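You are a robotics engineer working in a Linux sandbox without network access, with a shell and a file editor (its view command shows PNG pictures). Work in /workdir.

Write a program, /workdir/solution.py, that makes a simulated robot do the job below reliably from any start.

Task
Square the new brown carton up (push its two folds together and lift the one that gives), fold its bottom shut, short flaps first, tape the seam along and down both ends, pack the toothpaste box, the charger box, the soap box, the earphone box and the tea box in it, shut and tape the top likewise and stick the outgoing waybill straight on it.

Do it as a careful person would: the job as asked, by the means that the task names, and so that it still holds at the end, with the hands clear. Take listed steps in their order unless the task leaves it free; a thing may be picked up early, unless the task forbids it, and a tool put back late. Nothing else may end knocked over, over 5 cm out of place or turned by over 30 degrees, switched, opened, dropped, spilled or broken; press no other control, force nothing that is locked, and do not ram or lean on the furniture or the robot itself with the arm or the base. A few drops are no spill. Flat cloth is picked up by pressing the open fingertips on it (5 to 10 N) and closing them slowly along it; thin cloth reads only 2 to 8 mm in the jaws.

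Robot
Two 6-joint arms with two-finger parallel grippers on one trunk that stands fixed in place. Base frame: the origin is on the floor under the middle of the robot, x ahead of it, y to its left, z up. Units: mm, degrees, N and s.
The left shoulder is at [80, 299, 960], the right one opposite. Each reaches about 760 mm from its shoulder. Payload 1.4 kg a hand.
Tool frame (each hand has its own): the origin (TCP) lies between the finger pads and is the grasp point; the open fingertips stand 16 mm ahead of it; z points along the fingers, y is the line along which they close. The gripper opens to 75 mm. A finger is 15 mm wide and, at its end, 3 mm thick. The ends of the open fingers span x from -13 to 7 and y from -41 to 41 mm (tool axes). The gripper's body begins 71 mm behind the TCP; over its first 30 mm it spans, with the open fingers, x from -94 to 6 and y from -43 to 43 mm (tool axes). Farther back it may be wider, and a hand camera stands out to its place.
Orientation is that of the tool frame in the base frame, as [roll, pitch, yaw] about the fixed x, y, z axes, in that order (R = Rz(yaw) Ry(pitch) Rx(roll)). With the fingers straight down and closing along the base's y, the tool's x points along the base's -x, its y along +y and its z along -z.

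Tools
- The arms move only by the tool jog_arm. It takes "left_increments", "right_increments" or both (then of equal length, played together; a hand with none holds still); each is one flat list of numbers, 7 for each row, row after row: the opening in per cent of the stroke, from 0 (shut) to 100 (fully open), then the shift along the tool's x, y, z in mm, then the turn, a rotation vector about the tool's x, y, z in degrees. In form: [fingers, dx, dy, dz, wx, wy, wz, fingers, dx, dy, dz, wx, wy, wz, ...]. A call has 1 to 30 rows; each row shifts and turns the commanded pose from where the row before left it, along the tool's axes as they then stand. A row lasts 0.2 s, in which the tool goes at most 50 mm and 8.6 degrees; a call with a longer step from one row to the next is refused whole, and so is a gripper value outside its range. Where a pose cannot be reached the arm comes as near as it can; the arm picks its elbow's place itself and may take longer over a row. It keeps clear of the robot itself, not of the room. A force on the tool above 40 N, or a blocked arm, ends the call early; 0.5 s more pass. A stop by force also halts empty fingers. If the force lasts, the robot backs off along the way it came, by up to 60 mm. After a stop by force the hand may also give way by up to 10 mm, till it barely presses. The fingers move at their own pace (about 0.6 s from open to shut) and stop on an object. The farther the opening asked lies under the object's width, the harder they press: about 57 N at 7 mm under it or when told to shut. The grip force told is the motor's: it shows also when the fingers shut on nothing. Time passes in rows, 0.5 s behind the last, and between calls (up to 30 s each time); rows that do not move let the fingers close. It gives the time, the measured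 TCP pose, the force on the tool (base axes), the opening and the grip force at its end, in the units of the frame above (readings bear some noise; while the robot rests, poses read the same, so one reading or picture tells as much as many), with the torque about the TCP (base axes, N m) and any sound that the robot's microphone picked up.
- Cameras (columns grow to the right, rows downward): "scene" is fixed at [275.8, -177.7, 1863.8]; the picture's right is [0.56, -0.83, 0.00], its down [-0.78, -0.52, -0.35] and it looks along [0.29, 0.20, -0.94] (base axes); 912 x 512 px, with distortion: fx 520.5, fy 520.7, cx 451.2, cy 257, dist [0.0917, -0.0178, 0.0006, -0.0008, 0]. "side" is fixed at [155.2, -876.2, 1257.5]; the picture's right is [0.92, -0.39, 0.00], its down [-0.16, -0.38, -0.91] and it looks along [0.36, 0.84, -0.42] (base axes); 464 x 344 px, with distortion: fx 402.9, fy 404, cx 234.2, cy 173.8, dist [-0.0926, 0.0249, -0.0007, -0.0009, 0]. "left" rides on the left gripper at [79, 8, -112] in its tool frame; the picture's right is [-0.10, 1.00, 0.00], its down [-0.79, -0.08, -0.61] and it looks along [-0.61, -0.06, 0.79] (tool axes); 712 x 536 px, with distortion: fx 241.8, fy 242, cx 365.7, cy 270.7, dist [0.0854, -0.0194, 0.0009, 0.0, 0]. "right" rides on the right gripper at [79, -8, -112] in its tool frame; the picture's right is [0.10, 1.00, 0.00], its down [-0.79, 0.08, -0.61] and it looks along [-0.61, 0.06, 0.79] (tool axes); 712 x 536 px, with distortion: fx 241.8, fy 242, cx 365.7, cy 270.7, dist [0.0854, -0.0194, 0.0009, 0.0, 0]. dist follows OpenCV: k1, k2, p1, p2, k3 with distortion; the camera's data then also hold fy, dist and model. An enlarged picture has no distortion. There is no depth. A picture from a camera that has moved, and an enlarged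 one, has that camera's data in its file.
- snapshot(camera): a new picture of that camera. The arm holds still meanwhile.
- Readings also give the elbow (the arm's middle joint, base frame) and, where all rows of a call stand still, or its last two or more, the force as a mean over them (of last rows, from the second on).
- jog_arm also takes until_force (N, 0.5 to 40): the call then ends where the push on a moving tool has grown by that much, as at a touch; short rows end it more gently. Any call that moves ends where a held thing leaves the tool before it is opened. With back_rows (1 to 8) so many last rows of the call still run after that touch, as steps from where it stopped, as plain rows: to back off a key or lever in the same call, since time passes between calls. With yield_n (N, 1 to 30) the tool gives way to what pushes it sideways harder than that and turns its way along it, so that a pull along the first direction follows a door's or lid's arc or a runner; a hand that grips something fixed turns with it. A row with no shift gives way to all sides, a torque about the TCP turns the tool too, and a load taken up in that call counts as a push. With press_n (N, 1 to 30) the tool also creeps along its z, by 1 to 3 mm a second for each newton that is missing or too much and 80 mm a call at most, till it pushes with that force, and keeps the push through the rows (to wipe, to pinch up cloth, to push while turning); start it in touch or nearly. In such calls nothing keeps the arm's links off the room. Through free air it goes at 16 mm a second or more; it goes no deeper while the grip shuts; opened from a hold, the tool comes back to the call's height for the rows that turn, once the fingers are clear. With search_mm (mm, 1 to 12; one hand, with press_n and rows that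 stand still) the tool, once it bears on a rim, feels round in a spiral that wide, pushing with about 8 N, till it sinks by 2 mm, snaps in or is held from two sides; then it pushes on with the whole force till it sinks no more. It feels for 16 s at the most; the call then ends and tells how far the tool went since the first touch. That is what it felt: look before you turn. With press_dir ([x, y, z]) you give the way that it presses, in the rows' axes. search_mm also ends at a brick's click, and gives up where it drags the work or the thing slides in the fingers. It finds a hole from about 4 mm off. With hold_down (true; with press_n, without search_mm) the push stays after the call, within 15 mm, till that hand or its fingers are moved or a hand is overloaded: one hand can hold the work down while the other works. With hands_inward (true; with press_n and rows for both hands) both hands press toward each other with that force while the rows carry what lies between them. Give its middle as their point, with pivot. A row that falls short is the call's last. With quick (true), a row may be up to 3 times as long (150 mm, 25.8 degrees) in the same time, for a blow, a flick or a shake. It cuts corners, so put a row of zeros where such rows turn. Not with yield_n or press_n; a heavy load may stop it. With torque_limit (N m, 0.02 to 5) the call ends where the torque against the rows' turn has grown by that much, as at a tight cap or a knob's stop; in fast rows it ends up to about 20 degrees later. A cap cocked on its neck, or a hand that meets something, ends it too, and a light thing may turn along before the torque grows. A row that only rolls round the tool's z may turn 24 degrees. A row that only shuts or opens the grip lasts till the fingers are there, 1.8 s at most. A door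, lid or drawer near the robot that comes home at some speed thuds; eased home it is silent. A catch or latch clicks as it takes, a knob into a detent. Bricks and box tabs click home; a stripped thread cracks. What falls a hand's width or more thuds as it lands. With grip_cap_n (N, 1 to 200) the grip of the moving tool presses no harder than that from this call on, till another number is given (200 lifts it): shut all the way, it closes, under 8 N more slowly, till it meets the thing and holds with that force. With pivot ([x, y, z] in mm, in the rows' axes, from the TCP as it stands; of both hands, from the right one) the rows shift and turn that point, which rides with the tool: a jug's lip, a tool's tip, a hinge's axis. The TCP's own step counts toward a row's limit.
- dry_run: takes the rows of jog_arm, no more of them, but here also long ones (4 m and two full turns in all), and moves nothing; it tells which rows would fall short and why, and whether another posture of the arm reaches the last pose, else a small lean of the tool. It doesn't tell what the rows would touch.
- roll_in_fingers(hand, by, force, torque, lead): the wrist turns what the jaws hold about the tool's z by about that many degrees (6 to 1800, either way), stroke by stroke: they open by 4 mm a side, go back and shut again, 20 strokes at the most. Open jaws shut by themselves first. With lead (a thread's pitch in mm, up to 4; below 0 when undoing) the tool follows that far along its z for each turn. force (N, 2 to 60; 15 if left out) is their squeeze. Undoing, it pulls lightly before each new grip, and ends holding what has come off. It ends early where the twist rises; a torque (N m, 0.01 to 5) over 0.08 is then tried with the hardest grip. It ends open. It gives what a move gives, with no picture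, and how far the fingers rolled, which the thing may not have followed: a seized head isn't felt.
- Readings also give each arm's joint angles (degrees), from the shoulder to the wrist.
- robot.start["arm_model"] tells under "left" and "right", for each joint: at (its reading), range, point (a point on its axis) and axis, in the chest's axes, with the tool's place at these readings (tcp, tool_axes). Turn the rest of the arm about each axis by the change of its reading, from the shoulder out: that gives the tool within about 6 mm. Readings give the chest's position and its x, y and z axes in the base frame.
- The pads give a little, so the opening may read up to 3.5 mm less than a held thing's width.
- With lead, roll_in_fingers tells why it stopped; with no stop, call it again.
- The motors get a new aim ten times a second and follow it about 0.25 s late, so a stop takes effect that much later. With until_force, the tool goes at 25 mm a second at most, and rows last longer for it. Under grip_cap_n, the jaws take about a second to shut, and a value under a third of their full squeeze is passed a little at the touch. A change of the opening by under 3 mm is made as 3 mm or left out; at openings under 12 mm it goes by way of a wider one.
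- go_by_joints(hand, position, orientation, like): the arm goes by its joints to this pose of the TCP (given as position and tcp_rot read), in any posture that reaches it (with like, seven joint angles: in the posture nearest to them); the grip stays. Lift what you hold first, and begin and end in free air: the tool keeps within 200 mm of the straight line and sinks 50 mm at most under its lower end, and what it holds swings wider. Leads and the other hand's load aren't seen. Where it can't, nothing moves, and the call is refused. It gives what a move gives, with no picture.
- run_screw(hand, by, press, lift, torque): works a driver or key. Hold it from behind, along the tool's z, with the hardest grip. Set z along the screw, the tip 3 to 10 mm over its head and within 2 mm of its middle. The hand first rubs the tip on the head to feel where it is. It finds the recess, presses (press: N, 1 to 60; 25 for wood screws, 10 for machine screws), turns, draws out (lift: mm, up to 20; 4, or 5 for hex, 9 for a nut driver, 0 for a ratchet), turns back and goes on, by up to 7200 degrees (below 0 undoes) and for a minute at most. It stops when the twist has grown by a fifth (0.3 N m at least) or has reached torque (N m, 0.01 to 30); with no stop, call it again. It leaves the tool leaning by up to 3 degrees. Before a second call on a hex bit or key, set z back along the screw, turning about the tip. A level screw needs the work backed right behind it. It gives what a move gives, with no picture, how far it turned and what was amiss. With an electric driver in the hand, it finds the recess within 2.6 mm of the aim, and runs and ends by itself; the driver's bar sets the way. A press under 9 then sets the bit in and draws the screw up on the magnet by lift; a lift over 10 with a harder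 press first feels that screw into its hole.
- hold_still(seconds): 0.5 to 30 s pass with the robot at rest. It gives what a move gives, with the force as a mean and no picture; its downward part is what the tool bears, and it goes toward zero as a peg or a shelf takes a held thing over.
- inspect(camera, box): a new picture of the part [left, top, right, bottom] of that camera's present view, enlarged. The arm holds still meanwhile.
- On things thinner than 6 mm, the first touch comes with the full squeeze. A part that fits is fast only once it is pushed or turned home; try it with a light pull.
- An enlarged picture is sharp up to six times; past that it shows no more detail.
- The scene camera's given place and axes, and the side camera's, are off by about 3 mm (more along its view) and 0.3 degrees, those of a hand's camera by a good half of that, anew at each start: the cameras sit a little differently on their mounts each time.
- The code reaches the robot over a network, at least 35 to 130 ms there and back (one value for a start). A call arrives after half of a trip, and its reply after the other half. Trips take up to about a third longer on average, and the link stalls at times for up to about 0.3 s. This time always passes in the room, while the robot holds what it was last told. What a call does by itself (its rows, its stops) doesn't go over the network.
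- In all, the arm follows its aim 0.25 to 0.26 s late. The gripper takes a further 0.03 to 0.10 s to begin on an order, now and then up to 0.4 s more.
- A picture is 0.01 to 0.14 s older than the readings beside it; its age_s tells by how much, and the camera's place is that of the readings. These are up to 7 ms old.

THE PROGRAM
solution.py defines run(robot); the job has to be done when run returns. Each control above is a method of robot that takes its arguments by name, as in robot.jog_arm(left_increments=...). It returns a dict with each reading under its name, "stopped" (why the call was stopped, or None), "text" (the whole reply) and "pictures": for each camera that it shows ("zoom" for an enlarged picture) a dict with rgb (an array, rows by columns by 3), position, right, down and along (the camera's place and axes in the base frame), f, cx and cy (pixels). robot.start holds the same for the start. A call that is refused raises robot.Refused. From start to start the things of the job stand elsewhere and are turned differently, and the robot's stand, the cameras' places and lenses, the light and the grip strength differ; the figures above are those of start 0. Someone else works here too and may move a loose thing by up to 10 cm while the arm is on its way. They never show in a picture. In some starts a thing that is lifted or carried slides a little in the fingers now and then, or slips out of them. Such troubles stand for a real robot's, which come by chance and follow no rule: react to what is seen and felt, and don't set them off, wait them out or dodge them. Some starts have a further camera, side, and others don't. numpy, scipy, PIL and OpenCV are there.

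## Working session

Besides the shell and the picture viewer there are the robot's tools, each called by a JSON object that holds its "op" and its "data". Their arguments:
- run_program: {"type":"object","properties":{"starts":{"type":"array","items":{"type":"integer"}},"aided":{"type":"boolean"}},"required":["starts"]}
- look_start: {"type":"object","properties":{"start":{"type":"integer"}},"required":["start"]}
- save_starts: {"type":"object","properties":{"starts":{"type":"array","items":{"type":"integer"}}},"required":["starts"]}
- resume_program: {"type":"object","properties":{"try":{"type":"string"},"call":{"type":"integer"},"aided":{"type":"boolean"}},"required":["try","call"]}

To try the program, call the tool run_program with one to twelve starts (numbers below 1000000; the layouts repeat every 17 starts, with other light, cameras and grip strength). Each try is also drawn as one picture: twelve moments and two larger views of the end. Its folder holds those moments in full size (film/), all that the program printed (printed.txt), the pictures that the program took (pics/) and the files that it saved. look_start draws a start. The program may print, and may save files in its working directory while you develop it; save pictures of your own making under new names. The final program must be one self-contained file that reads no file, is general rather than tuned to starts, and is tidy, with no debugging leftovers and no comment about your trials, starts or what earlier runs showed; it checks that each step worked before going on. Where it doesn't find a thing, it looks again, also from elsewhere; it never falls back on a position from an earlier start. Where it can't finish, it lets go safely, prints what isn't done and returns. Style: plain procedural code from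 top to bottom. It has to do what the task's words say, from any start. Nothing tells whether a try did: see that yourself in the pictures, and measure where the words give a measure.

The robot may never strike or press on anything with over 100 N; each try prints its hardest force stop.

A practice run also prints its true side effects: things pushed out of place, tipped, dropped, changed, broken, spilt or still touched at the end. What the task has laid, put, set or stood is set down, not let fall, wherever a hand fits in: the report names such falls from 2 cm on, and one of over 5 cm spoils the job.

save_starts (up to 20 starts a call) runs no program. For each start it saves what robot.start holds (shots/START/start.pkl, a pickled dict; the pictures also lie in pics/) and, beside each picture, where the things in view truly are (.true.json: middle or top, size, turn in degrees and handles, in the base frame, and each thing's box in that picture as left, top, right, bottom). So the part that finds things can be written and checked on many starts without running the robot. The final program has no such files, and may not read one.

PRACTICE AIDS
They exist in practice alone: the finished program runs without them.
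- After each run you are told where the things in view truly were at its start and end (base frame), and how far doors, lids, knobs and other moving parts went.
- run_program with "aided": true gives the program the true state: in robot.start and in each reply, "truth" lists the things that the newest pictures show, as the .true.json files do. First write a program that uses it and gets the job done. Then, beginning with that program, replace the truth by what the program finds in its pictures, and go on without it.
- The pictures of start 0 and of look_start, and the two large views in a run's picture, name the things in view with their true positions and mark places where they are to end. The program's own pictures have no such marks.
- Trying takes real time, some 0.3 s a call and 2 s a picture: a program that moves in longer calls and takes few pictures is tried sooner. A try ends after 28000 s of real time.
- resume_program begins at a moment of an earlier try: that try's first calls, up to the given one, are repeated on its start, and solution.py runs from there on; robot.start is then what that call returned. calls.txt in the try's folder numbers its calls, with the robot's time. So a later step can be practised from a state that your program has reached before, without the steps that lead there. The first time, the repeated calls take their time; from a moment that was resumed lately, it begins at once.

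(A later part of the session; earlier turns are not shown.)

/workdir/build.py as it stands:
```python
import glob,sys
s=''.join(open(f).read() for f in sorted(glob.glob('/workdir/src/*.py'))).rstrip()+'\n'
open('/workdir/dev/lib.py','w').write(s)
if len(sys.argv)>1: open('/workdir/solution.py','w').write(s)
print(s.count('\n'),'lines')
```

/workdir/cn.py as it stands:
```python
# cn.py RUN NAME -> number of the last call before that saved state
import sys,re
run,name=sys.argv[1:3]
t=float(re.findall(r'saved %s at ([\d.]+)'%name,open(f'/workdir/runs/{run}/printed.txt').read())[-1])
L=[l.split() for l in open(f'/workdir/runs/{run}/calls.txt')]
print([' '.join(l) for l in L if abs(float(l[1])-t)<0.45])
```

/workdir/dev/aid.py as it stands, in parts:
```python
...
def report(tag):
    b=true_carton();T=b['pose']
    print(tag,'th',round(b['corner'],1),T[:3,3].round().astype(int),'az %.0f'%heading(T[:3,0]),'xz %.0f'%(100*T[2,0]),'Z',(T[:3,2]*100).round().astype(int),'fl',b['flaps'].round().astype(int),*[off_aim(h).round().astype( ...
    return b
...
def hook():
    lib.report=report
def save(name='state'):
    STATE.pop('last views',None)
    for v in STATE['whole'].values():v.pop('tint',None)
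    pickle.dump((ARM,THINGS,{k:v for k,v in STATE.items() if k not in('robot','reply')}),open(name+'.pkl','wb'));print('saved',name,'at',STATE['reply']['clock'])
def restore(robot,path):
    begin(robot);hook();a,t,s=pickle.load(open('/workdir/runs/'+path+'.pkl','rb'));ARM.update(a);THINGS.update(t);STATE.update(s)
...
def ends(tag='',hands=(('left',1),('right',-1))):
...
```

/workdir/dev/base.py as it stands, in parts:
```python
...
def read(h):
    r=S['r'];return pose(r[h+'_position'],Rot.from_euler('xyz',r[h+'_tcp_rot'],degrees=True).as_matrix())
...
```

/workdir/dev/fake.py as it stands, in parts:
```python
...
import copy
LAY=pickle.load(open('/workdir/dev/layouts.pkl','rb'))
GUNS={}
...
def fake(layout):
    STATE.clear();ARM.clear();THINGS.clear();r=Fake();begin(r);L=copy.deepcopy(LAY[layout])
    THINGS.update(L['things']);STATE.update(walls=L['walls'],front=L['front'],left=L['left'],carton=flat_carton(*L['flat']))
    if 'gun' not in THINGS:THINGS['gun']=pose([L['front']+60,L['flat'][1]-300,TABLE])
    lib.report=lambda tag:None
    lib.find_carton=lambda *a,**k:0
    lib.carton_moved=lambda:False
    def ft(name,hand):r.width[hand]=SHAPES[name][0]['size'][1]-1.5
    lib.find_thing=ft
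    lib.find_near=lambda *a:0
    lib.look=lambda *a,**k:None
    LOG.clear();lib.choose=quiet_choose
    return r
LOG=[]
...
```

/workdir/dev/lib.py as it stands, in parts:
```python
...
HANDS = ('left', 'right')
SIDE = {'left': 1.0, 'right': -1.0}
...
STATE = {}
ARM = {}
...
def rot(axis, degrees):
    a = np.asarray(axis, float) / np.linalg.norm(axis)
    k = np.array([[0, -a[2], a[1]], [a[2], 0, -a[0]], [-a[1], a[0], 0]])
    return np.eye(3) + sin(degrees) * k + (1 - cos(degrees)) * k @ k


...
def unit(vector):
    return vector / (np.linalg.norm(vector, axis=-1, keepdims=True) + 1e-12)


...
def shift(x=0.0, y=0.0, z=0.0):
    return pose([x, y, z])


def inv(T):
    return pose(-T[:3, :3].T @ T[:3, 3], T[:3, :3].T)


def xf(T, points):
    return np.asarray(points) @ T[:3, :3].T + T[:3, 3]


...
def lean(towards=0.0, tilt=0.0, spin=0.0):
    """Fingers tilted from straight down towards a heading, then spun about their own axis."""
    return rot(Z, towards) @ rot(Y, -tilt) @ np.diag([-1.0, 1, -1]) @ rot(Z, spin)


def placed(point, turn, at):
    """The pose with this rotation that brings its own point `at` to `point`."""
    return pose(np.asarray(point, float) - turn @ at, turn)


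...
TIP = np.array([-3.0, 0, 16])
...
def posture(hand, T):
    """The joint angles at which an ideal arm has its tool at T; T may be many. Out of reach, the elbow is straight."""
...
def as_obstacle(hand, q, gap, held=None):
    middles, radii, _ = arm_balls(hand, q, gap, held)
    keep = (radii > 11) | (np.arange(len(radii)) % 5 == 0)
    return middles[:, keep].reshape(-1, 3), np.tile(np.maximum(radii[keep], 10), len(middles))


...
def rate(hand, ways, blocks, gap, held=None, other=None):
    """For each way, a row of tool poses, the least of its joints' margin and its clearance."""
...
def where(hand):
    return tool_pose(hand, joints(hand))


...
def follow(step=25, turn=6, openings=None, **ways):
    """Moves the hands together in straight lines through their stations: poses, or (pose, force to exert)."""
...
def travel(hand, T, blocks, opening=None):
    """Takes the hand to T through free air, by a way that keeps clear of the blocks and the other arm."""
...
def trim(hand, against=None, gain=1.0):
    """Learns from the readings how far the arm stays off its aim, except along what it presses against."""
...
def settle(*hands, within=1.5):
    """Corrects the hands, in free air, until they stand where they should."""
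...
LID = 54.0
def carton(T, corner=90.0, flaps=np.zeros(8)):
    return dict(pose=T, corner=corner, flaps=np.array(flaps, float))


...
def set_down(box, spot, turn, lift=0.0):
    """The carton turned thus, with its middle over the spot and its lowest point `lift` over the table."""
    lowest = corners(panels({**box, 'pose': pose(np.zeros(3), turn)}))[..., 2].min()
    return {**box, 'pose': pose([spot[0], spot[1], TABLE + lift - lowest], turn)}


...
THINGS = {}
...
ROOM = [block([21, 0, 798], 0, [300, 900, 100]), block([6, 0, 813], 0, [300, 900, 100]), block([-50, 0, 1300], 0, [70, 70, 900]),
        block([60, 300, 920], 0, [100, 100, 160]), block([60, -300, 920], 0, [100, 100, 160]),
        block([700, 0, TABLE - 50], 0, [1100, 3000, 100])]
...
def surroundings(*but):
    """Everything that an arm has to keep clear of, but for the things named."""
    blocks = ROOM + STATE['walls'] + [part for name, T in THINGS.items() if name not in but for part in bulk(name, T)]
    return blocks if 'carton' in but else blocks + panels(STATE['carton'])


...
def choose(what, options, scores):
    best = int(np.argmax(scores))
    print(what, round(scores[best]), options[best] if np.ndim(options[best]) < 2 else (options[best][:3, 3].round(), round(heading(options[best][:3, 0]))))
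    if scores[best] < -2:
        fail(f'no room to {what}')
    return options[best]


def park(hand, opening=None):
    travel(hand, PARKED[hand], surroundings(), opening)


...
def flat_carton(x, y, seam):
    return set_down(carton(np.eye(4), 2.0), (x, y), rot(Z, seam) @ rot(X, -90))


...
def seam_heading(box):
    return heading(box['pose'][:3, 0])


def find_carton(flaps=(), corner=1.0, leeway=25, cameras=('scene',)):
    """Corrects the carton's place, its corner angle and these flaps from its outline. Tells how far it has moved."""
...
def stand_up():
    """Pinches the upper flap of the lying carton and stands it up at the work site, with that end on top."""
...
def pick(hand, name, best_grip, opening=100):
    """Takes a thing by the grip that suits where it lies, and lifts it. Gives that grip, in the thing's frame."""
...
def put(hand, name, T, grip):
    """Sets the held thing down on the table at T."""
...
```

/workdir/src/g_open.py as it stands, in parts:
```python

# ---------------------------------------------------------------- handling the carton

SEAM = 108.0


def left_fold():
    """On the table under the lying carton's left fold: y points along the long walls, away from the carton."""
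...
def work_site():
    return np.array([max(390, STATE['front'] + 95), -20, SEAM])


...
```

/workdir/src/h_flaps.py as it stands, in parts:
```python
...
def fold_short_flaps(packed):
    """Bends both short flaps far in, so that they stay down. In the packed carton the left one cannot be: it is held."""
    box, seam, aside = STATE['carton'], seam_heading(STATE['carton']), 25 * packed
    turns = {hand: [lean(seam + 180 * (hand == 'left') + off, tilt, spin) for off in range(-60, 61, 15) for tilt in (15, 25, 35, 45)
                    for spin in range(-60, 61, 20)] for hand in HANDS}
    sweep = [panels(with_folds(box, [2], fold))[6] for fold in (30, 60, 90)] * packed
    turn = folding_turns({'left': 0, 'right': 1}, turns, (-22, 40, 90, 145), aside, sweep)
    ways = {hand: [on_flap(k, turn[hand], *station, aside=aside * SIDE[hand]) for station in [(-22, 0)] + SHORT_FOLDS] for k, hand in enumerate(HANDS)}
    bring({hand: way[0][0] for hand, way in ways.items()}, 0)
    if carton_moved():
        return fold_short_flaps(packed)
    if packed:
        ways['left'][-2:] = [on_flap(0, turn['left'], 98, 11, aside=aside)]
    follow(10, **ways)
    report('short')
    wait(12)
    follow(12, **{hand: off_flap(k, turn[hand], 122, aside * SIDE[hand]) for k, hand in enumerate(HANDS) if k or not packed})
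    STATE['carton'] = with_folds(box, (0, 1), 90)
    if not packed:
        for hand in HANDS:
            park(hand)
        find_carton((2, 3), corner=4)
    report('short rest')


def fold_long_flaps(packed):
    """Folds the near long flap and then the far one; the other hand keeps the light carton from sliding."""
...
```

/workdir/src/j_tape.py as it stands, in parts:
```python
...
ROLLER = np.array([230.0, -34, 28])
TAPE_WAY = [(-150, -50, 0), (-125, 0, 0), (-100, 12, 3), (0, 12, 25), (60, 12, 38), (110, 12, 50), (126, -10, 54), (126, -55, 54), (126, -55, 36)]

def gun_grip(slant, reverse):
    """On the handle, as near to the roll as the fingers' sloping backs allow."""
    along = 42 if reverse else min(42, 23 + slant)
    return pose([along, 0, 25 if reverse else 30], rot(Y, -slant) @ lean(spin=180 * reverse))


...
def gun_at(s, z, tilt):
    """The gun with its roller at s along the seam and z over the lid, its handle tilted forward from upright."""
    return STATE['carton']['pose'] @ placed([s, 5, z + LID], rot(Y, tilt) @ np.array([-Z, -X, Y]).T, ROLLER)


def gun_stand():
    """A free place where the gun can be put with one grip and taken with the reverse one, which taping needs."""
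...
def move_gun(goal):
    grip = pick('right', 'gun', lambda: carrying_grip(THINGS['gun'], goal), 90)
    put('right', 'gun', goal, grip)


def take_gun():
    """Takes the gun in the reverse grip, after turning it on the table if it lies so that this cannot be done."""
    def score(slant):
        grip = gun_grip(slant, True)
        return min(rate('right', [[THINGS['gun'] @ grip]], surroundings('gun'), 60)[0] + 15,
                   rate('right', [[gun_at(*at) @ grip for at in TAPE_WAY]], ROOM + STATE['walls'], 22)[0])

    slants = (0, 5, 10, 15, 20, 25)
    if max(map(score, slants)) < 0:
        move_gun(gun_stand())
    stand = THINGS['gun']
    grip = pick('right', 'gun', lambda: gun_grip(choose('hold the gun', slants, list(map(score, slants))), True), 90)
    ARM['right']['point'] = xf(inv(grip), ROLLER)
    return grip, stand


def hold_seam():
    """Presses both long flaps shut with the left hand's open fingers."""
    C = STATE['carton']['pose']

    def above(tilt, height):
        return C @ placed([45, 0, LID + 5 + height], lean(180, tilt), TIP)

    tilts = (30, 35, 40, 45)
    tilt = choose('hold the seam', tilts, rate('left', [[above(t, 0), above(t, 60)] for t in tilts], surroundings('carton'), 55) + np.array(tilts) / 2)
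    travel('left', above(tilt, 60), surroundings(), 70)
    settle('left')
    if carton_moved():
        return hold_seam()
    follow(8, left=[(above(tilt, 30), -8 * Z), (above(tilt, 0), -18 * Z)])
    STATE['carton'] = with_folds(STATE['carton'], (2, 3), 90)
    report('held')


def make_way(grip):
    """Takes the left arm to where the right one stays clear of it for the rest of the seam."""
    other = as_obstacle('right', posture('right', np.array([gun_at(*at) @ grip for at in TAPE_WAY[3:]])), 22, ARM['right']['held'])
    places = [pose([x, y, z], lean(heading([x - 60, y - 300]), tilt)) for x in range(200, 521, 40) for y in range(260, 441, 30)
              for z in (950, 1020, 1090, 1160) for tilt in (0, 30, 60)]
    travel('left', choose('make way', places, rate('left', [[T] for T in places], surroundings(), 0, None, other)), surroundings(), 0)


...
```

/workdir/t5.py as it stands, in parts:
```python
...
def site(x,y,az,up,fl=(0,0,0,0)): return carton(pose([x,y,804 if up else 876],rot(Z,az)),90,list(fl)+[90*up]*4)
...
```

View /workdir/view/m.png

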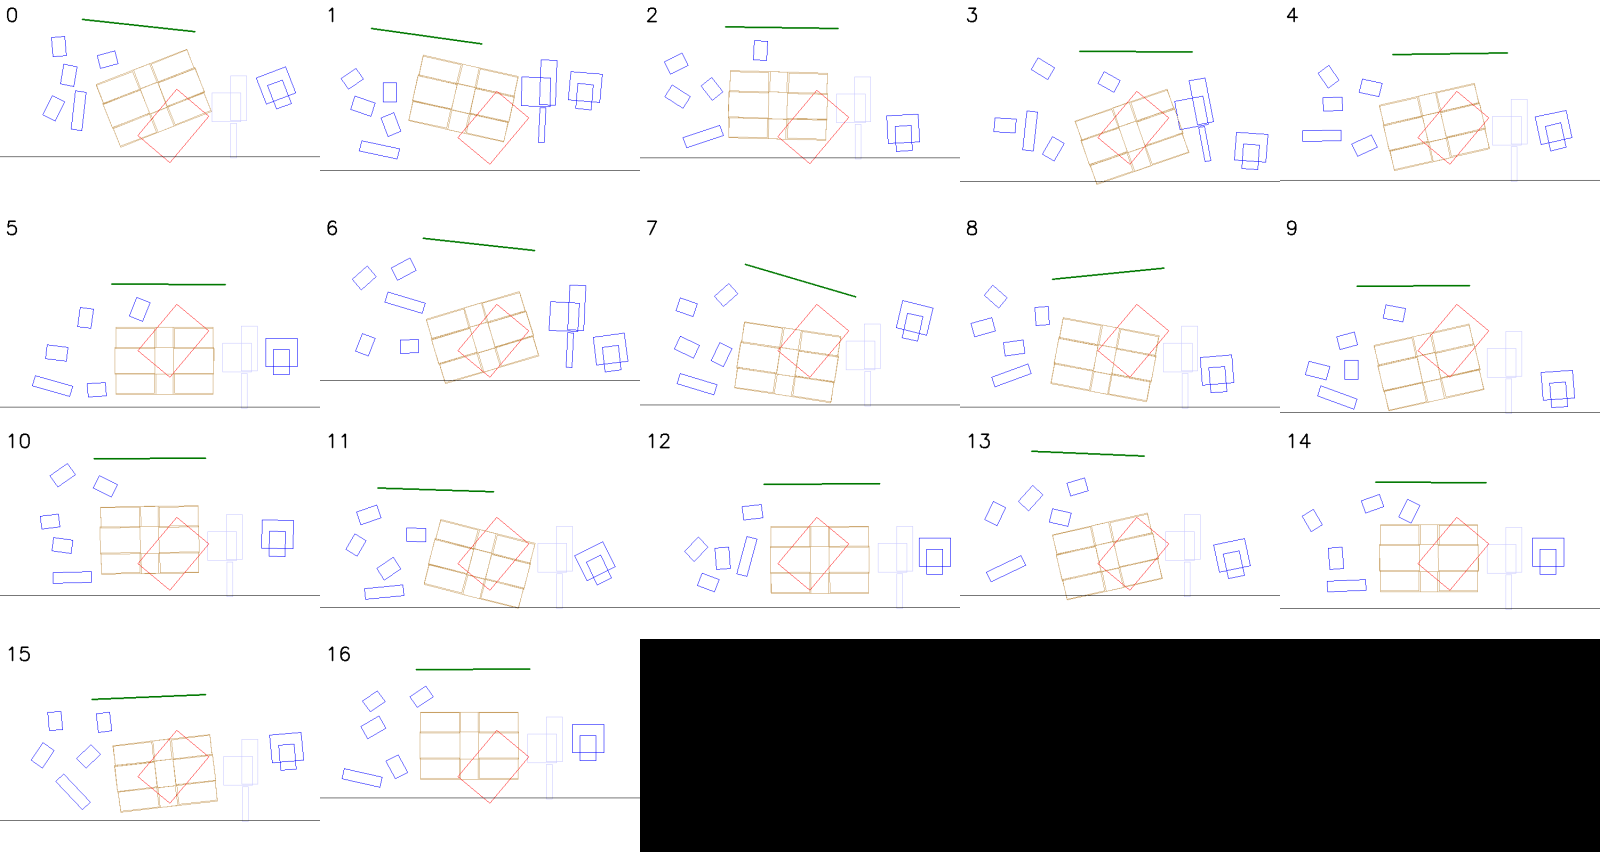

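```bash
cd /workdir; python3 - <<'E'
s=open('src/g_open.py').read()
s=s.replace("SEAM = 108.0\n\n\n","")
s=s.replace("    return np.array([max(390, STATE['front'] + 95), -20, SEAM])",
'''    """Where the carton is folded and taped, and its heading: there the arms need not cross while the gun goes round it."""
    return np.array([max(405, STATE['front'] + 120), -45, 141])''')
s=s.replace("# ---------------------------------------------------------------- handling the carton\n\n","# ---------------------------------------------------------------- handling the carton\n\n")
open('src/g_open.py','w').write(s)

s=open('src/h_flaps.py').read()
s=s.replace("""    box, seam, aside = STATE['carton'], seam_heading(STATE['carton']), 25 * packed
    turns = {hand: [lean(seam + 180 * (hand == 'left') + off, tilt, spin) for off in range(-60, 61, 15) for tilt in (15, 25, 35, 45)
                    for spin in range(-60, 61, 20)] for hand in HANDS}
""","""    box, seam, aside = STATE['carton'], seam_heading(STATE['carton']), 30
    turns = {hand: [lean(seam + 180 * (hand == 'left') + SIDE[hand] * off, tilt, SIDE[hand] * (off + spin))
                    for off in range(-30, 106, 15) for tilt in (15, 25, 35) for spin in range(-45, 31, 15)] for hand in HANDS}
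""")
open('src/h_flaps.py','w').write(s)

s=open('src/j_tape.py').read()
a=s.index('def make_way');
s=s[:a]+'''def hold_lid(grip):
    """Moves the left hand to the lid's far edge, out of the gun's way, and holds the carton down there."""
    C = STATE['carton']['pose']
    other = as_obstacle('right', posture('right', np.array([gun_at(*at) @ grip for at in TAPE_WAY[3:]])), 22, ARM['right']['held'])
    places = [C @ placed([s, -66, LID + 3], lean(towards, tilt, spin), TIP) for s in (-20, 20, 60)
              for towards in range(60, 151, 15) for tilt in (25, 35, 45) for spin in range(-180, 180, 30)]
    T = choose('hold the lid', places, rate('left', [[T, shift(z=45) @ T] for T in places], surroundings('carton'), 0, None, other))
    follow(10, left=[ARM['left']['aim'], shift(z=60) @ ARM['left']['aim']])
    travel('left', shift(z=45) @ T, surroundings(), 0)
    settle('left')
    follow(8, left=[T, (T, -14 * Z)])


def lay_tape(grip):
    """Rolls the tape up the right end, along the seam and down the left end, and cuts it."""
    C = STATE['carton']['pose']

    def roll(s, z, tilt, inward=0, down=0, gain=0.7):
        force = C[:3, :3] @ [inward, 0, -down]
        follow(8, 3, right=(gun_at(s, z, tilt) @ grip, force), left=(ARM['left']['aim'], ARM['left']['force'] * Z - 0.5 * force * [1, 1, 0]))
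        trim('right', unit(force) if force.any() else None, gain)
        s, side, z = xf(inv(C) @ where('right'), ARM['right']['point'])
        print('  roll', np.round([s, side, z - LID]), round(tilt), *[h[6:] for h in STATE['heard']]); STATE['heard'].clear()
        return s, z - LID

    travel('right', gun_at(-165, -50, 0) @ grip, surroundings())
    settle('right')
    roll(-140, -50, 0)
    roll(-125, -50, 0, 2)
    wall = roll(-123, -50, 0, 5)[0]
    for z, push in ((-32, 5), (-14, 4), (0, 2.5), (8, 2), (14, 2), (20, 2), (26, 2)):
        s, height = roll(wall, z, 0, push, gain=0.5)
        if s > wall + 7:
            break
    s = max(s, wall + 20)
    roll(s, height, 2, gain=0)
    roll(s + 3, 15, 3, down=4, gain=0.5)
    top = roll(s + 6, 15, 4, down=8, gain=0.5)[1]
    for s in np.arange(s + 26, -29, 22):
        top = roll(s, top, (s + 115) / 5, down=8)[1]
    report('first part')
    hold_lid(grip)
    for s in np.linspace(s, 95, 6)[1:]:
        top = roll(s, top, (s + 115) / 4.3, down=8)[1]
    report('second part')
    save('edge')
    roll(108, top, 52, down=5, gain=0.5)
    roll(114, top, 52, down=1, gain=0.3)
    for s, z in ((128, top), (137, 0), (137, -12), (128, -14)):
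        roll(s, z, 54, gain=0.4)
    roll(125, -14, 54, -2, gain=0.4)
    wall = roll(124, -14, 54, -5, gain=0.4)[0]
    for z in (-28, -42, -56, -68):
        wall = roll(wall, z, 54, -5, gain=0.6)[0]
    report('far wall')
    for tilt in range(48, 23, -6):
        roll(wall, -68, tilt, -5, gain=0.3)
    roll(wall, -68, tilt)
    roll(wall + 40, -60, 35)
    follow(10, left=[ARM['left']['aim'], shift(z=60) @ ARM['left']['aim']])
    report('cut')
'''
s=s.replace("TAPE_WAY = [(-150, -50, 0), (-125, 0, 0), (-100, 12, 3), (0, 12, 25), (60, 12, 38), (110, 12, 50), (126, -10, 54), (126, -55, 54), (126, -55, 36)]",
"TAPE_WAY = [(-160, -50, 0), (-125, 0, 0), (-100, 12, 3), (-30, 12, 20), (40, 12, 35), (110, 12, 50), (137, -10, 54), (126, -68, 54), (126, -68, 30)]")
open('src/j_tape.py','w').write(s)
s=open('dev/aid.py').read()
s=s.replace("    lib.report=report\n","    lib.report=report;lib.save=save\n")
open('dev/aid.py','w').write(s)
s=open('dev/fake.py').read()
s=s.replace("    lib.report=lambda tag:None\n","    lib.report=lambda tag:None;lib.save=lambda n:0;lib.print=lambda *a:None\n")
open('dev/fake.py','w').write(s)
E
python3 build.py
cat > t16.py <<'E'
import sys; sys.path.insert(0,'/workdir/dev')
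from fake import *
for L in map(int,sys.argv[1:]):
    r=fake(L);site=work_site();t0=time.time()
    def lying():STATE['carton']=set_down({**flat_carton(375,20,90),'corner':88},(site[0]-30,-20),rot(Z,90)@rot(X,-90))
    def bottom():STATE['carton']=set_down(carton(np.eye(4),88),site[:2],rot(Z,site[2]))
    def top():STATE['carton']=set_down(carton(np.eye(4),92,[0]*4+[90]*4),site[:2],rot(Z,site[2]))
    def tape():
        grip,stand=take_gun();hold_seam();lay_tape(grip);follow(12,right=shift(z=40)@ARM['right']['aim']);put('right','gun',stand,grip);park('left');park('right');LOG.append('|')
    for f in(lambda:move_gun(gun_stand()),lying,stand_up,bottom,lambda:fold_short_flaps(False),lambda:fold_long_flaps(False),tape,top,lambda:fold_short_flaps(True),lambda:fold_long_flaps(True),tape):
        try:f()
        except RuntimeError as e:LOG.append('<'+str(e)+'>')
    print(L,*LOG,round(time.time()-t0))
E
(python3 t16.py 0 1 2 3 4 5 6 7 8 > a.txt &  python3 t16.py 9 10 11 12 13 14 15 16 > b.txt; wait; cat a.txt b.txt) 2>&1 | cut -c1-330
```

```text
1566 lines
Traceback (most recent call last):
  File "/workdir/t16.py", line 11, in <module>
    try:f()
        ~^^
  File "/workdir/t16.py", line 9, in tape
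    grip,stand=take_gun();hold_seam();lay_tape(grip);follow(12,right=shift(z=40)@ARM['right']['aim']);put('right','gun',stand,grip);park('left');park('right');LOG.append('|')
               ~~~~~~~~^^
  File "/workdir/dev/lib.py", line 1480, in take_gun
    if max(map(score, slants)) < 0:
       ~~~^^^^^^^^^^^^^^^^^^^^
  File "/workdir/dev/lib.py", line 1476, in score
    return min(rate('right', [[THINGS['gun'] @ grip]], surroundings('gun'), 60)[0] + 15,
                               ~~~~~~^^^^^^^
KeyError: 'gun'
Traceback (most recent call last):
  File "/workdir/t16.py", line 11, in <module>
    try:f()
        ~^^
  File "/workdir/t16.py", line 9, in tape
    grip,stand=take_gun();hold_seam();lay_tape(grip);follow(12,right=shift(z=40)@ARM['right']['aim']);put('right','gun',stand,grip);park('left');park('right');LOG.append('|')
               ~~~~~~~~^^
  File "/workdir/dev/lib.py", line 1480, in take_gun
    if max(map(score, slants)) < 0:
       ~~~^^^^^^^^^^^^^^^^^^^^
  File "/workdir/dev/lib.py", line 1476, in score
    return min(rate('right', [[THINGS['gun'] @ grip]], surroundings('gun'), 60)[0] + 15,
                               ~~~~~~^^^^^^^
KeyError: 'gun'
0 take:12 turn:25 take:12 pinch:11 fold:11 fold:36 hold:40 hold:70 hold:25 | fold:11 fold:36 hold:30 hold:66 hold:34 | 8
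9 take:6 turn:25 take:6 pinch:14 fold:11 fold:36 hold:27 hold:72 hold:31 | fold:13 fold:36 hold:20 hold:68 hold:35 | 7
10 take:12 turn:21 take:12 pinch:14 fold:11 fold:36 hold:27 hold:72 hold:31 | fold:13 fold:36 hold:20 hold:68 hold:35 | 7
11 take:12 turn:22 take:12 pinch:14 fold:11 fold:36 hold:27 hold:72 hold:31 | fold:13 fold:36 hold:20 hold:68 hold:35 | 7
12 take:12 turn:26 take:12 pinch:14 fold:11 fold:36 hold:27 hold:72 hold:31 | fold:13 fold:36 hold:20 hold:68 hold:35 | 7
13 take:12 turn:17 take:12 pinch:14 fold:11 fold:36 hold:27 hold:72 hold:31 | fold:13 fold:36 hold:20 hold:68 hold:35 | 8
14 take:12 turn:17 take:12 pinch:14 fold:11 fold:36 hold:27 hold:72 hold:31 | fold:13 fold:36 hold:20 hold:68 hold:35 | 8
```

```bash
cd /workdir; sed -i "s/except RuntimeError as e:LOG.append('<'+str(e)+'>')/except RuntimeError as e:\n            import traceback;LOG.append('<'+str(e)+' @'+'>'.join(f.name for f in traceback.extract_tb(e.__traceback__)[1:4])+'>');break/" t16.py; (python3 t16.py 1 2 3 4 5 6 > a.txt &  python3 t16.py 7 8 15 16 > b.txt; wait; cat a.txt b.txt) 2>&1 | cut -c1-330
```

```text
1 take:12 turn:22 take:12 pinch:14 fold:11 fold:36 hold:27 hold:72 hold:31 <no clear way for the right arm @tape>put>travel> 7
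2 take:12 turn:13 take:12 pinch:11 fold:11 fold:36 hold:28 hold:70 hold:25 | fold:11 fold:36 hold:28 hold:67 hold:34 | 11
3 take:12 turn:25 take:12 pinch:14 fold:11 fold:36 hold:27 hold:72 hold:31 | fold:13 fold:36 hold:20 hold:68 hold:35 | 7
4 take:12 turn:21 take:12 pinch:14 fold:11 fold:36 hold:27 hold:72 hold:31 | fold:13 fold:36 hold:20 hold:68 hold:35 | 8
5 take:9 turn:22 take:9 pinch:14 fold:11 fold:36 hold:27 hold:72 hold:31 | fold:13 fold:36 hold:20 hold:68 hold:35 | 7
6 take:12 turn:25 take:12 pinch:14 fold:11 fold:36 hold:27 hold:72 hold:31 | fold:13 fold:36 hold:20 hold:68 hold:35 | 7
7 take:12 turn:26 take:12 pinch:14 fold:11 fold:36 hold:27 hold:72 hold:31 <no clear way for the right arm @tape>put>travel> 7
8 take:9 turn:17 take:9 pinch:14 fold:11 fold:36 hold:27 hold:72 hold:31 | fold:13 fold:36 hold:20 hold:68 hold:35 | 8
15 take:12 turn:26 take:12 pinch:14 fold:11 fold:36 hold:27 hold:72 hold:31 <no clear way for the right arm @tape>put>travel> 7
16 take:12 turn:10 take:12 pinch:12 fold:11 fold:36 hold:34 hold:71 hold:26 | fold:11 fold:36 hold:23 hold:67 hold:34 | 7
```

```bash
cd /workdir; python3 - <<'E'
s=open('src/j_tape.py').read()
a=s.index('def take_gun');b=s.index('def hold_seam')
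s=s[:a]+'''def take_gun():
    """Takes the gun from its stand in the reverse grip."""
    def best_grip():
        grips = [gun_grip(slant, True) for slant in range(0, 26, 5)]
        return choose('hold the gun', grips, np.minimum(
            rate('right', [[THINGS['gun'] @ grip] for grip in grips], surroundings('gun'), 60) + 15,
            rate('right', [[gun_at(*at) @ grip for at in TAPE_WAY] for grip in grips], ROOM + STATE['walls'], 22)))

    grip = pick('right', 'gun', best_grip, 90)
    ARM['right']['point'] = xf(inv(grip), ROLLER)
    return grip


'''+s[b:]
s+='''

def tape_seam():
    grip = take_gun()
    hold_seam()
    STATE['gun'] = grip
    save('gun')
    lay_tape(grip)
    park('left')
    put('right', 'gun', STATE['stand'], grip)
    park('right')
    find_carton(corner=3)
    report('taped')
'''
open('src/j_tape.py','w').write(s)
E
python3 build.py; python3 cn.py 055_start0 squared
cat > solution.py <<'E'
import sys; sys.path.insert(0,'/workdir/dev')
from aid import *
def run(robot):
    restore(robot,'055_start0/squared');STATE['home']=THINGS['gun'];STATE['stand']=gun_stand()
    move_gun(STATE['stand']);park('right')
    stand_up();save('stood')
    fold_short_flaps(False);fold_long_flaps(False);save('folded')
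    tape_seam();save('taped');ends()
E
```

```text
1576 lines
['174 266.1 s jog_arm', '175 266.2 s inspect']
```

{"op": "resume_program", "data": {"try": "055_start0", "call": 174, "aided": true}}

```text
start 0: the program crashed; ended at 335 s after 47 calls; force stops 1, the hardest at 40 N; side effects: none; picture: runs/069_start0/film.png
truly, at the start (base frame, mm): new brown carton middle [505.0, 99.0, 752.0], turned -68.0 degrees; toothpaste box middle [484.0, 305.0, 767.0], turned -7.0 degrees; new brown carton inside top [463.0, 82.0, 828.0], turned -68.0 degrees; charger box middle [617.0, 342.0, 767.0], turned -9.0 degrees; soap box middle [493.0, 398.0, 765.0], turned 154.0 degrees; earphone box middle [725.0, 379.0, 764.0], turned 6.0 degrees; tea box middle [676.0, 196.0, 770.0], turned 105.0 degrees; outgoing waybill middle [545.0, -448.0, 825.0], turned -69.0 degrees; new brown carton front bottom flap middle [422.0, 66.0, 752.0], turned to 0.0 degrees (shut 90.0, open 0.0); new brown carton left bottom flap middle [413.0, 100.0, 758.0], turned to 0.0 degrees (shut 90.0, open 0.0); new brown carton back bottom flap middle [478.0, -74.0, 761.0], turned to 0.0 degrees (shut 90.0, open 0.0); new brown carton left wall middle [492.0, 131.0, 758.0], turned to 2.0 degrees (shut 90.0, open 0.0); new brown carton right bottom flap middle [495.0, -105.0, 754.0], turned to -0.0 degrees (shut 90.0, open 0.0); door lever middle [189.0, 572.0, 1021.0], turned to -0.0 degrees (shut 0.0, open 40.0); new brown carton left top flap middle [571.0, 163.0, 758.0], turned to 0.0 degrees (shut 90.0, open 0.0); new brown carton back wall middle [560.0, -41.0, 761.0], turned to 178.0 degrees (shut 90.0, open 0.0)
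truly, at the end (base frame, mm): new brown carton middle [406.0, -40.0, 876.0], turned -40.0 degrees; toothpaste box middle [484.0, 305.0, 767.0], turned -7.0 degrees; new brown carton inside top [455.0, 19.0, 921.0], turned -40.0 degrees; charger box middle [617.0, 342.0, 767.0], turned -9.0 degrees; soap box middle [493.0, 398.0, 765.0], turned 154.0 degrees; earphone box middle [725.0, 379.0, 764.0], turned 6.0 degrees; tea box middle [676.0, 196.0, 770.0], turned 105.0 degrees; outgoing waybill middle [545.0, -448.0, 825.0], turned -69.0 degrees; door lever middle [189.0, 572.0, 1021.0], turned to -0.0 degrees (shut 0.0, open 40.0); new brown carton left bottom flap middle [380.0, 80.0, 961.0], turned to 0.0 degrees (shut 90.0, open 0.0); blue tape gun middle [399.0, -308.0, 779.0], turned -69.0 degrees; new brown carton left wall middle [380.0, 80.0, 876.0], turned to 77.6 degrees (shut 90.0, open 0.0); new brown carton front bottom flap middle [406.0, -40.0, 965.0], turned to 0.1 degrees (shut 90.0, open 0.0); new brown carton left top flap middle [381.0, 79.0, 792.0], turned to 1.2 degrees (shut 90.0, open 0.0); new brown carton front top flap middle [406.0, -39.0, 788.0], turned to 1.3 degrees (shut 90.0, open 0.0); door middle [-100.0, 572.0, 999.0], turned to 0.0 degrees (shut 0.0, open 100.0)
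truly, parts that move: new brown carton front bottom flap turns from 90 (shut) to 0 (open) degrees: 0 at the start, 0 to 0.1 on the way, 0.1 at the end; new brown carton left bottom flap turns from 90 (shut) to 0 (open) degrees: 0 at the start, 0 to 0 on the way, 0 at the end; new brown carton back bottom flap turns from 90 (shut) to 0 (open) degrees: 0 at the start, -11.5 to 11.1 on the way, 1.4 at the end; new brown carton left wall turns from 90 (shut) to 0 (open) degrees: 2 at the start, 2 to 135 on the way, 77.6 at the end; new brown carton right bottom flap turns from 90 (shut) to 0 (open) degrees: -0 at the start, -0 to -0 on the way, 0 at the end; door lever turns from 0 (shut) to 40 (open) degrees: -0 at the start, -0 to -0 on the way, -0 at the end; new brown carton left top flap turns from 90 (shut) to 0 (open) degrees: 0 at the start, 0 to 4.3 on the way, 1.2 at the end; new brown carton back wall turns from 90 (shut) to 0 (open) degrees: 178 at the start, 45 to 178 on the way, 102.4 at the end
take the gun 12 40
turn the gun 25 (array([ 340., -240.,  750.]), -70)
  near gun 0.65 [-2. -6.] 0
take the gun 12 40
  near gun 0.42 [2. 2.] 0
  gap 21.9 [-1.6 -0.2 -0.1]
pinch the flap 14 (-15, -1, 0)
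pinched 2.7 th 82.2 [419  28 828] az 95 xz -0 Z [-100   -9    1] fl [  0   0   0 -12   1   0   0   0] [-4  0 -3] [ 1 -1 11] give 3 12
up th 82.1 [429 -33 905] az 142 xz 3 Z [-17 -26  95] fl [ 0  0  0 -1  1  0  0  0] [-5  0 -3] [-4  2 -6] give 3 4
down th 77.0 [445 -17 886] az 141 xz -0 Z [-10 -13  99] fl [ 0  0  0 11  1  0  0  0] [-5  0 -3] [ 6  7 17] give 3 32
  found [448.5 -23.4 139.6  84.1  -7.1   1.   22.5 -19.4] 160 0.72
stands th 77.6 [466   8 876] az 140 xz 0 Z [  0   0 100] fl [ 0  0  0 11  1  0  1  0] [-5  0 -3] [0 2 0] give 3 6
saved stood at 334.3
fold the flaps -3 (np.int64(45), np.int64(168))
Traceback (most recent call last):
  File "solution.py", line 7, in run
    fold_short_flaps(False);fold_long_flaps(False);save('folded')
    ~~~~~~~~~~~~~~~~^^^^^^^
  File "/workdir/dev/lib.py", line 1289, in fold_short_flaps
    turn = folding_turns({'left': 0, 'right': 1}, turns, (-22, 40, 90, 145), aside, sweep)
  File "/workdir/dev/lib.py", line 1274, in folding_turns
    return {hand: turns[hand][k] for hand, k in best_pair('fold the flaps', ways, scores, 0).items()}
                                                ~~~~~~~~~^^^^^^^^^^^^^^^^^^^^^^^^^^^^^^^^^^^
  File "/workdir/dev/lib.py", line 1264, in best_pair
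    return dict(zip(HANDS, choose(what, pairs, joint)))
                           ~~~~~~^^^^^^^^^^^^^^^^^^^^
  File "/workdir/dev/lib.py", line 562, in choose
    fail(f'no room to {what}')
    ~~~~^^^^^^^^^^^^^^^^^^^^^^
  File "/workdir/dev/lib.py", line 104, in fail
    raise RuntimeError(why)
RuntimeError: no room to fold the flaps
```

```bash
cd /workdir; grep -H -E "^(over|squared|square |rests|cut short)" runs/05[0-5]*/printed.txt | cut -c1-170; grep -H -B1 "^squared" runs/055*/printed.txt | cut -c1-120
```

```text
runs/050_start0/printed.txt:cut short: stopped in row 6 (right hand): the arm was blocked (hand on something outside); the commanded pose is now the measured one
runs/050_start0/printed.txt:cut short: stopped in row 14 (right hand): the arm was blocked (hand on something outside); the commanded pose is now the measured one
runs/050_start0/printed.txt:rests th 2.0 mid [499.  106.9 756.5] az 103 xz -0 Z [-98. -22.  -0.] fl [0. 0. 0. 0. 0. 0. 0. 0.] [  3. -10.   7.] [-3.  2. -5.]
runs/050_start0/printed.txt:square th 2.0 mid [520.   83.8 756.2] az 102 xz 0 Z [-98. -22.  -0.] fl [0. 0. 0. 0. 0. 0. 0. 0.] [  8. -11.  14.] [-30.   0. -29.]
runs/050_start0/printed.txt:over th 2.0 mid [505.5 104.6 756.3] az 102 xz 0 Z [-98. -21.  -0.] fl [ 0.  0.  0.  0.  0. -0.  0.  0.] [ 2.  2. -1.] [-8. -6. -1.]
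runs/050_start0/printed.txt:squared th 2.0 mid [505.5 104.3 756. ] az 102 xz 0 Z [-98. -21.   0.] fl [ 0.  0.  0.  0.  0. -0.  0.  0.] [ 1.  2. -1.] [-1. -5.  6.]
runs/050_start16/printed.txt:rests th 38.0 mid [504.  -13.6 799.7] az 90 xz 0 Z [-100.    0.   -0.] fl [ 0.  0.  0.  0.  1. -0.  0.  0.] [ 1. -1.  0.] [-0.  1. -4.]
runs/050_start16/printed.txt:square th 101.3 mid [504.6  63.3 828.9] az 91 xz 1 Z [-100.   -2.   -0.] fl [ 0.  0.  0.  0.  4. -0.  0.  0.] [3. 2. 3.] [1. 3. 9.]
runs/050_start16/printed.txt:over th 135.0 mid [510.5 113.3 806.5] az 91 xz -0 Z [-100.   -2.   -0.] fl [ 0.  0.  0.  0.  4. -0.  0.  0.] [-3.  2.  1.] [ 7. -3. 12.]
runs/050_start16/printed.txt:squared th 84.2 mid [503.3  45.1 828.5] az 91 xz 0 Z [-100.   -1.    0.] fl [-0.  0.  0.  0.  4. -0.  0.  0.] [-4.  2.  1.] [-1.  0. -2.]
runs/050_start9/printed.txt:cut short: ["left hand out of reach, approached as far as the arm can: row 1 (row 1: the arm would meet the robot's body; short by 4.0 mm and 
runs/050_start9/printed.txt:cut short: ["left hand out of reach, approached as far as the arm can: row 1 (row 1: the arm would meet the robot's body; short by 8.0 mm and 
runs/050_start9/printed.txt:cut short: ["left hand out of reach, approached as far as the arm can: row 1 (row 1: the arm would meet the robot's body; short by 8.0 mm and 
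runs/050_start9/printed.txt:cut short: ["left hand out of reach, approached as far as the arm can: row 1 (row 1: the arm would meet the robot's body; short by 11.0 mm and
runs/050_start9/printed.txt:rests th 2.0 mid [302.8 110.8 756.2] az 100 xz 0 Z [-98. -18.   0.] fl [ 0. -0.  0.  0.  0. -0.  0.  0.] [0. 0. 0.] [0. 0. 0.]
runs/050_start9/printed.txt:cut short: ["left hand out of reach, approached as far as the arm can: row 4 (row 4: the arm would meet the robot's body; short by 6.0 mm and 
runs/050_start9/printed.txt:square th 2.0 mid [310.1  85.5 756.2] az 100 xz 0 Z [-99. -17.  -0.] fl [ 0. -0.  0.  0.  0. -0.  0.  0.] [  6. -13.   8.] [-16.  -4. -22.]
runs/050_start9/printed.txt:cut short: ["left hand out of reach, approached as far as the arm can: row 1 (row 1: the arm would meet the robot's body; short by 5.0 mm and 
runs/050_start9/printed.txt:over th 2.0 mid [306.5  95.7 756.3] az 100 xz 0 Z [-99. -17.  -0.] fl [ 0. -0.  0.  0.  0. -0.  0.  0.] [-8. -3.  2.] [ -9. -11. -16.]
runs/050_start9/printed.txt:squared th 2.0 mid [306.5  95.6 756.1] az 99 xz 0 Z [-99. -16.  -0.] fl [ 0. -0.  0.  0.  0. -0.  0.  0.] [-7. -3.  2.] [-0.  2. -2.]
runs/051_start0/printed.txt:cut short: stopped in row 1 (right hand): the arm was blocked (hand on something outside); the commanded pose is now the measured one
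runs/052_start0/printed.txt:cut short: stopped in row 1 (right hand): the force on the tool passed its limit at 40 N (the readings are from after the stop); the commanded
runs/052_start0/printed.txt:rests th 38.0 [419 -14 800] az 93 xz 0 Z [-100   -5    0] fl [0 0 0 0 1 0 0 0] [-3  2 -5] [ 0  1 -3] give 10 10
runs/052_start0/printed.txt:square th 101.5 [418  63 829] az 95 xz 1 Z [-100   -8    0] fl [0 0 0 0 6 0 0 0] [-5  2  3] [ 3  7 11] give 15 53
runs/052_start0/printed.txt:over th 135.0 [421 117 806] az 95 xz -0 Z [-100   -8    0] fl [0 0 0 0 6 0 0 0] [ 3  1 -2] [ 8  4 15] give 9 39
runs/052_start0/printed.txt:squared th 84.0 [417  43 828] az 95 xz -0 Z [-100   -8    0] fl [0 0 0 0 1 0 0 0] [ 2  1 -2] [3 0 6] give 8 5
runs/055_start0/printed.txt:cut short: stopped in row 7 (left hand): the force on the tool passed its limit at 40 N (the readings are from after the stop); the commanded 
runs/055_start0/printed.txt:rests th 55.9 [410  34 830] az 95 xz -9 Z [-100   -9    0] fl [0 0 0 0 0 0 0 0] [0 0 0] [0 0 0] give 0 0
runs/055_start0/printed.txt:rests th 32.0 [422 -31 794] az 94 xz -0 Z [-100   -7    0] fl [0 0 0 0 0 0 0 0] [-2  1  0] [0 0 2] give 6 11
runs/055_start0/printed.txt:square th 102.8 [419  49 829] az 96 xz 2 Z [-100  -10    0] fl [0 0 0 0 4 0 0 0] [8 0 3] [ 3  7 11] give 9 51
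runs/055_start0/printed.txt:over th 135.0 [422 101 806] az 96 xz -0 Z [-100  -10    0] fl [0 0 0 0 4 0 0 0] [-3  0 -3] [10  2 15] give 4 40
runs/055_start0/printed.txt:squared th 83.8 [420  30 828] az 96 xz -0 Z [-100  -10    0] fl [0 0 0 0 1 0 0 0] [-4  0 -3] [3 2 6] give 4 6
runs/055_start9/printed.txt:rests th 44.0 [335 -11 806] az 93 xz 0 Z [-100   -4    0] fl [0 0 0 0 1 0 0 0] [ 3  0 -1] [2 1 0] give 8 8
runs/055_start9/printed.txt:square th 106.6 [331  55 828] az 93 xz 3 Z [-100   -5    0] fl [0 0 0 0 4 0 0 0] [-2  1 -2] [0 5 3] give 12 27
runs/055_start9/printed.txt:over th 135.0 [332 110 806] az 93 xz -0 Z [-100   -5    0] fl [0 0 0 0 4 0 0 0] [-1  1  1] [ 3 -1 10] give 3 27
runs/055_start9/printed.txt:squared th 85.0 [329  45 829] az 92 xz 0 Z [-100   -4    0] fl [0 0 0 0 1 0 0 0] [0 1 2] [2 3 3] give 2 6
runs/055_start9/printed.txt:cut short: ["right hand out of reach, approached as far as the arm can: row 7 (row 7: the arm would meet the robot's body; short by 13.0 mm an
runs/055_start0/printed.txt-  found [413.6  21.2  94.5  85.8] 160 0.99
runs/055_start0/printed.txt:squared th 83.8 [420  30 828] az 96 xz -0 Z [-100  -10    0] fl [0 0 0 0 1 0 0 0] [-4  0 -3]
--
runs/055_start9/printed.txt-  found [321.6  30.5  91.4  90.6] 160 0.96
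runs/055_start9/printed.txt:squared th 85.0 [329  45 829] az 92 xz 0 Z [-100   -4    0] fl [0 0 0 0 1 0 0 0] [0 1 2] [2 
```

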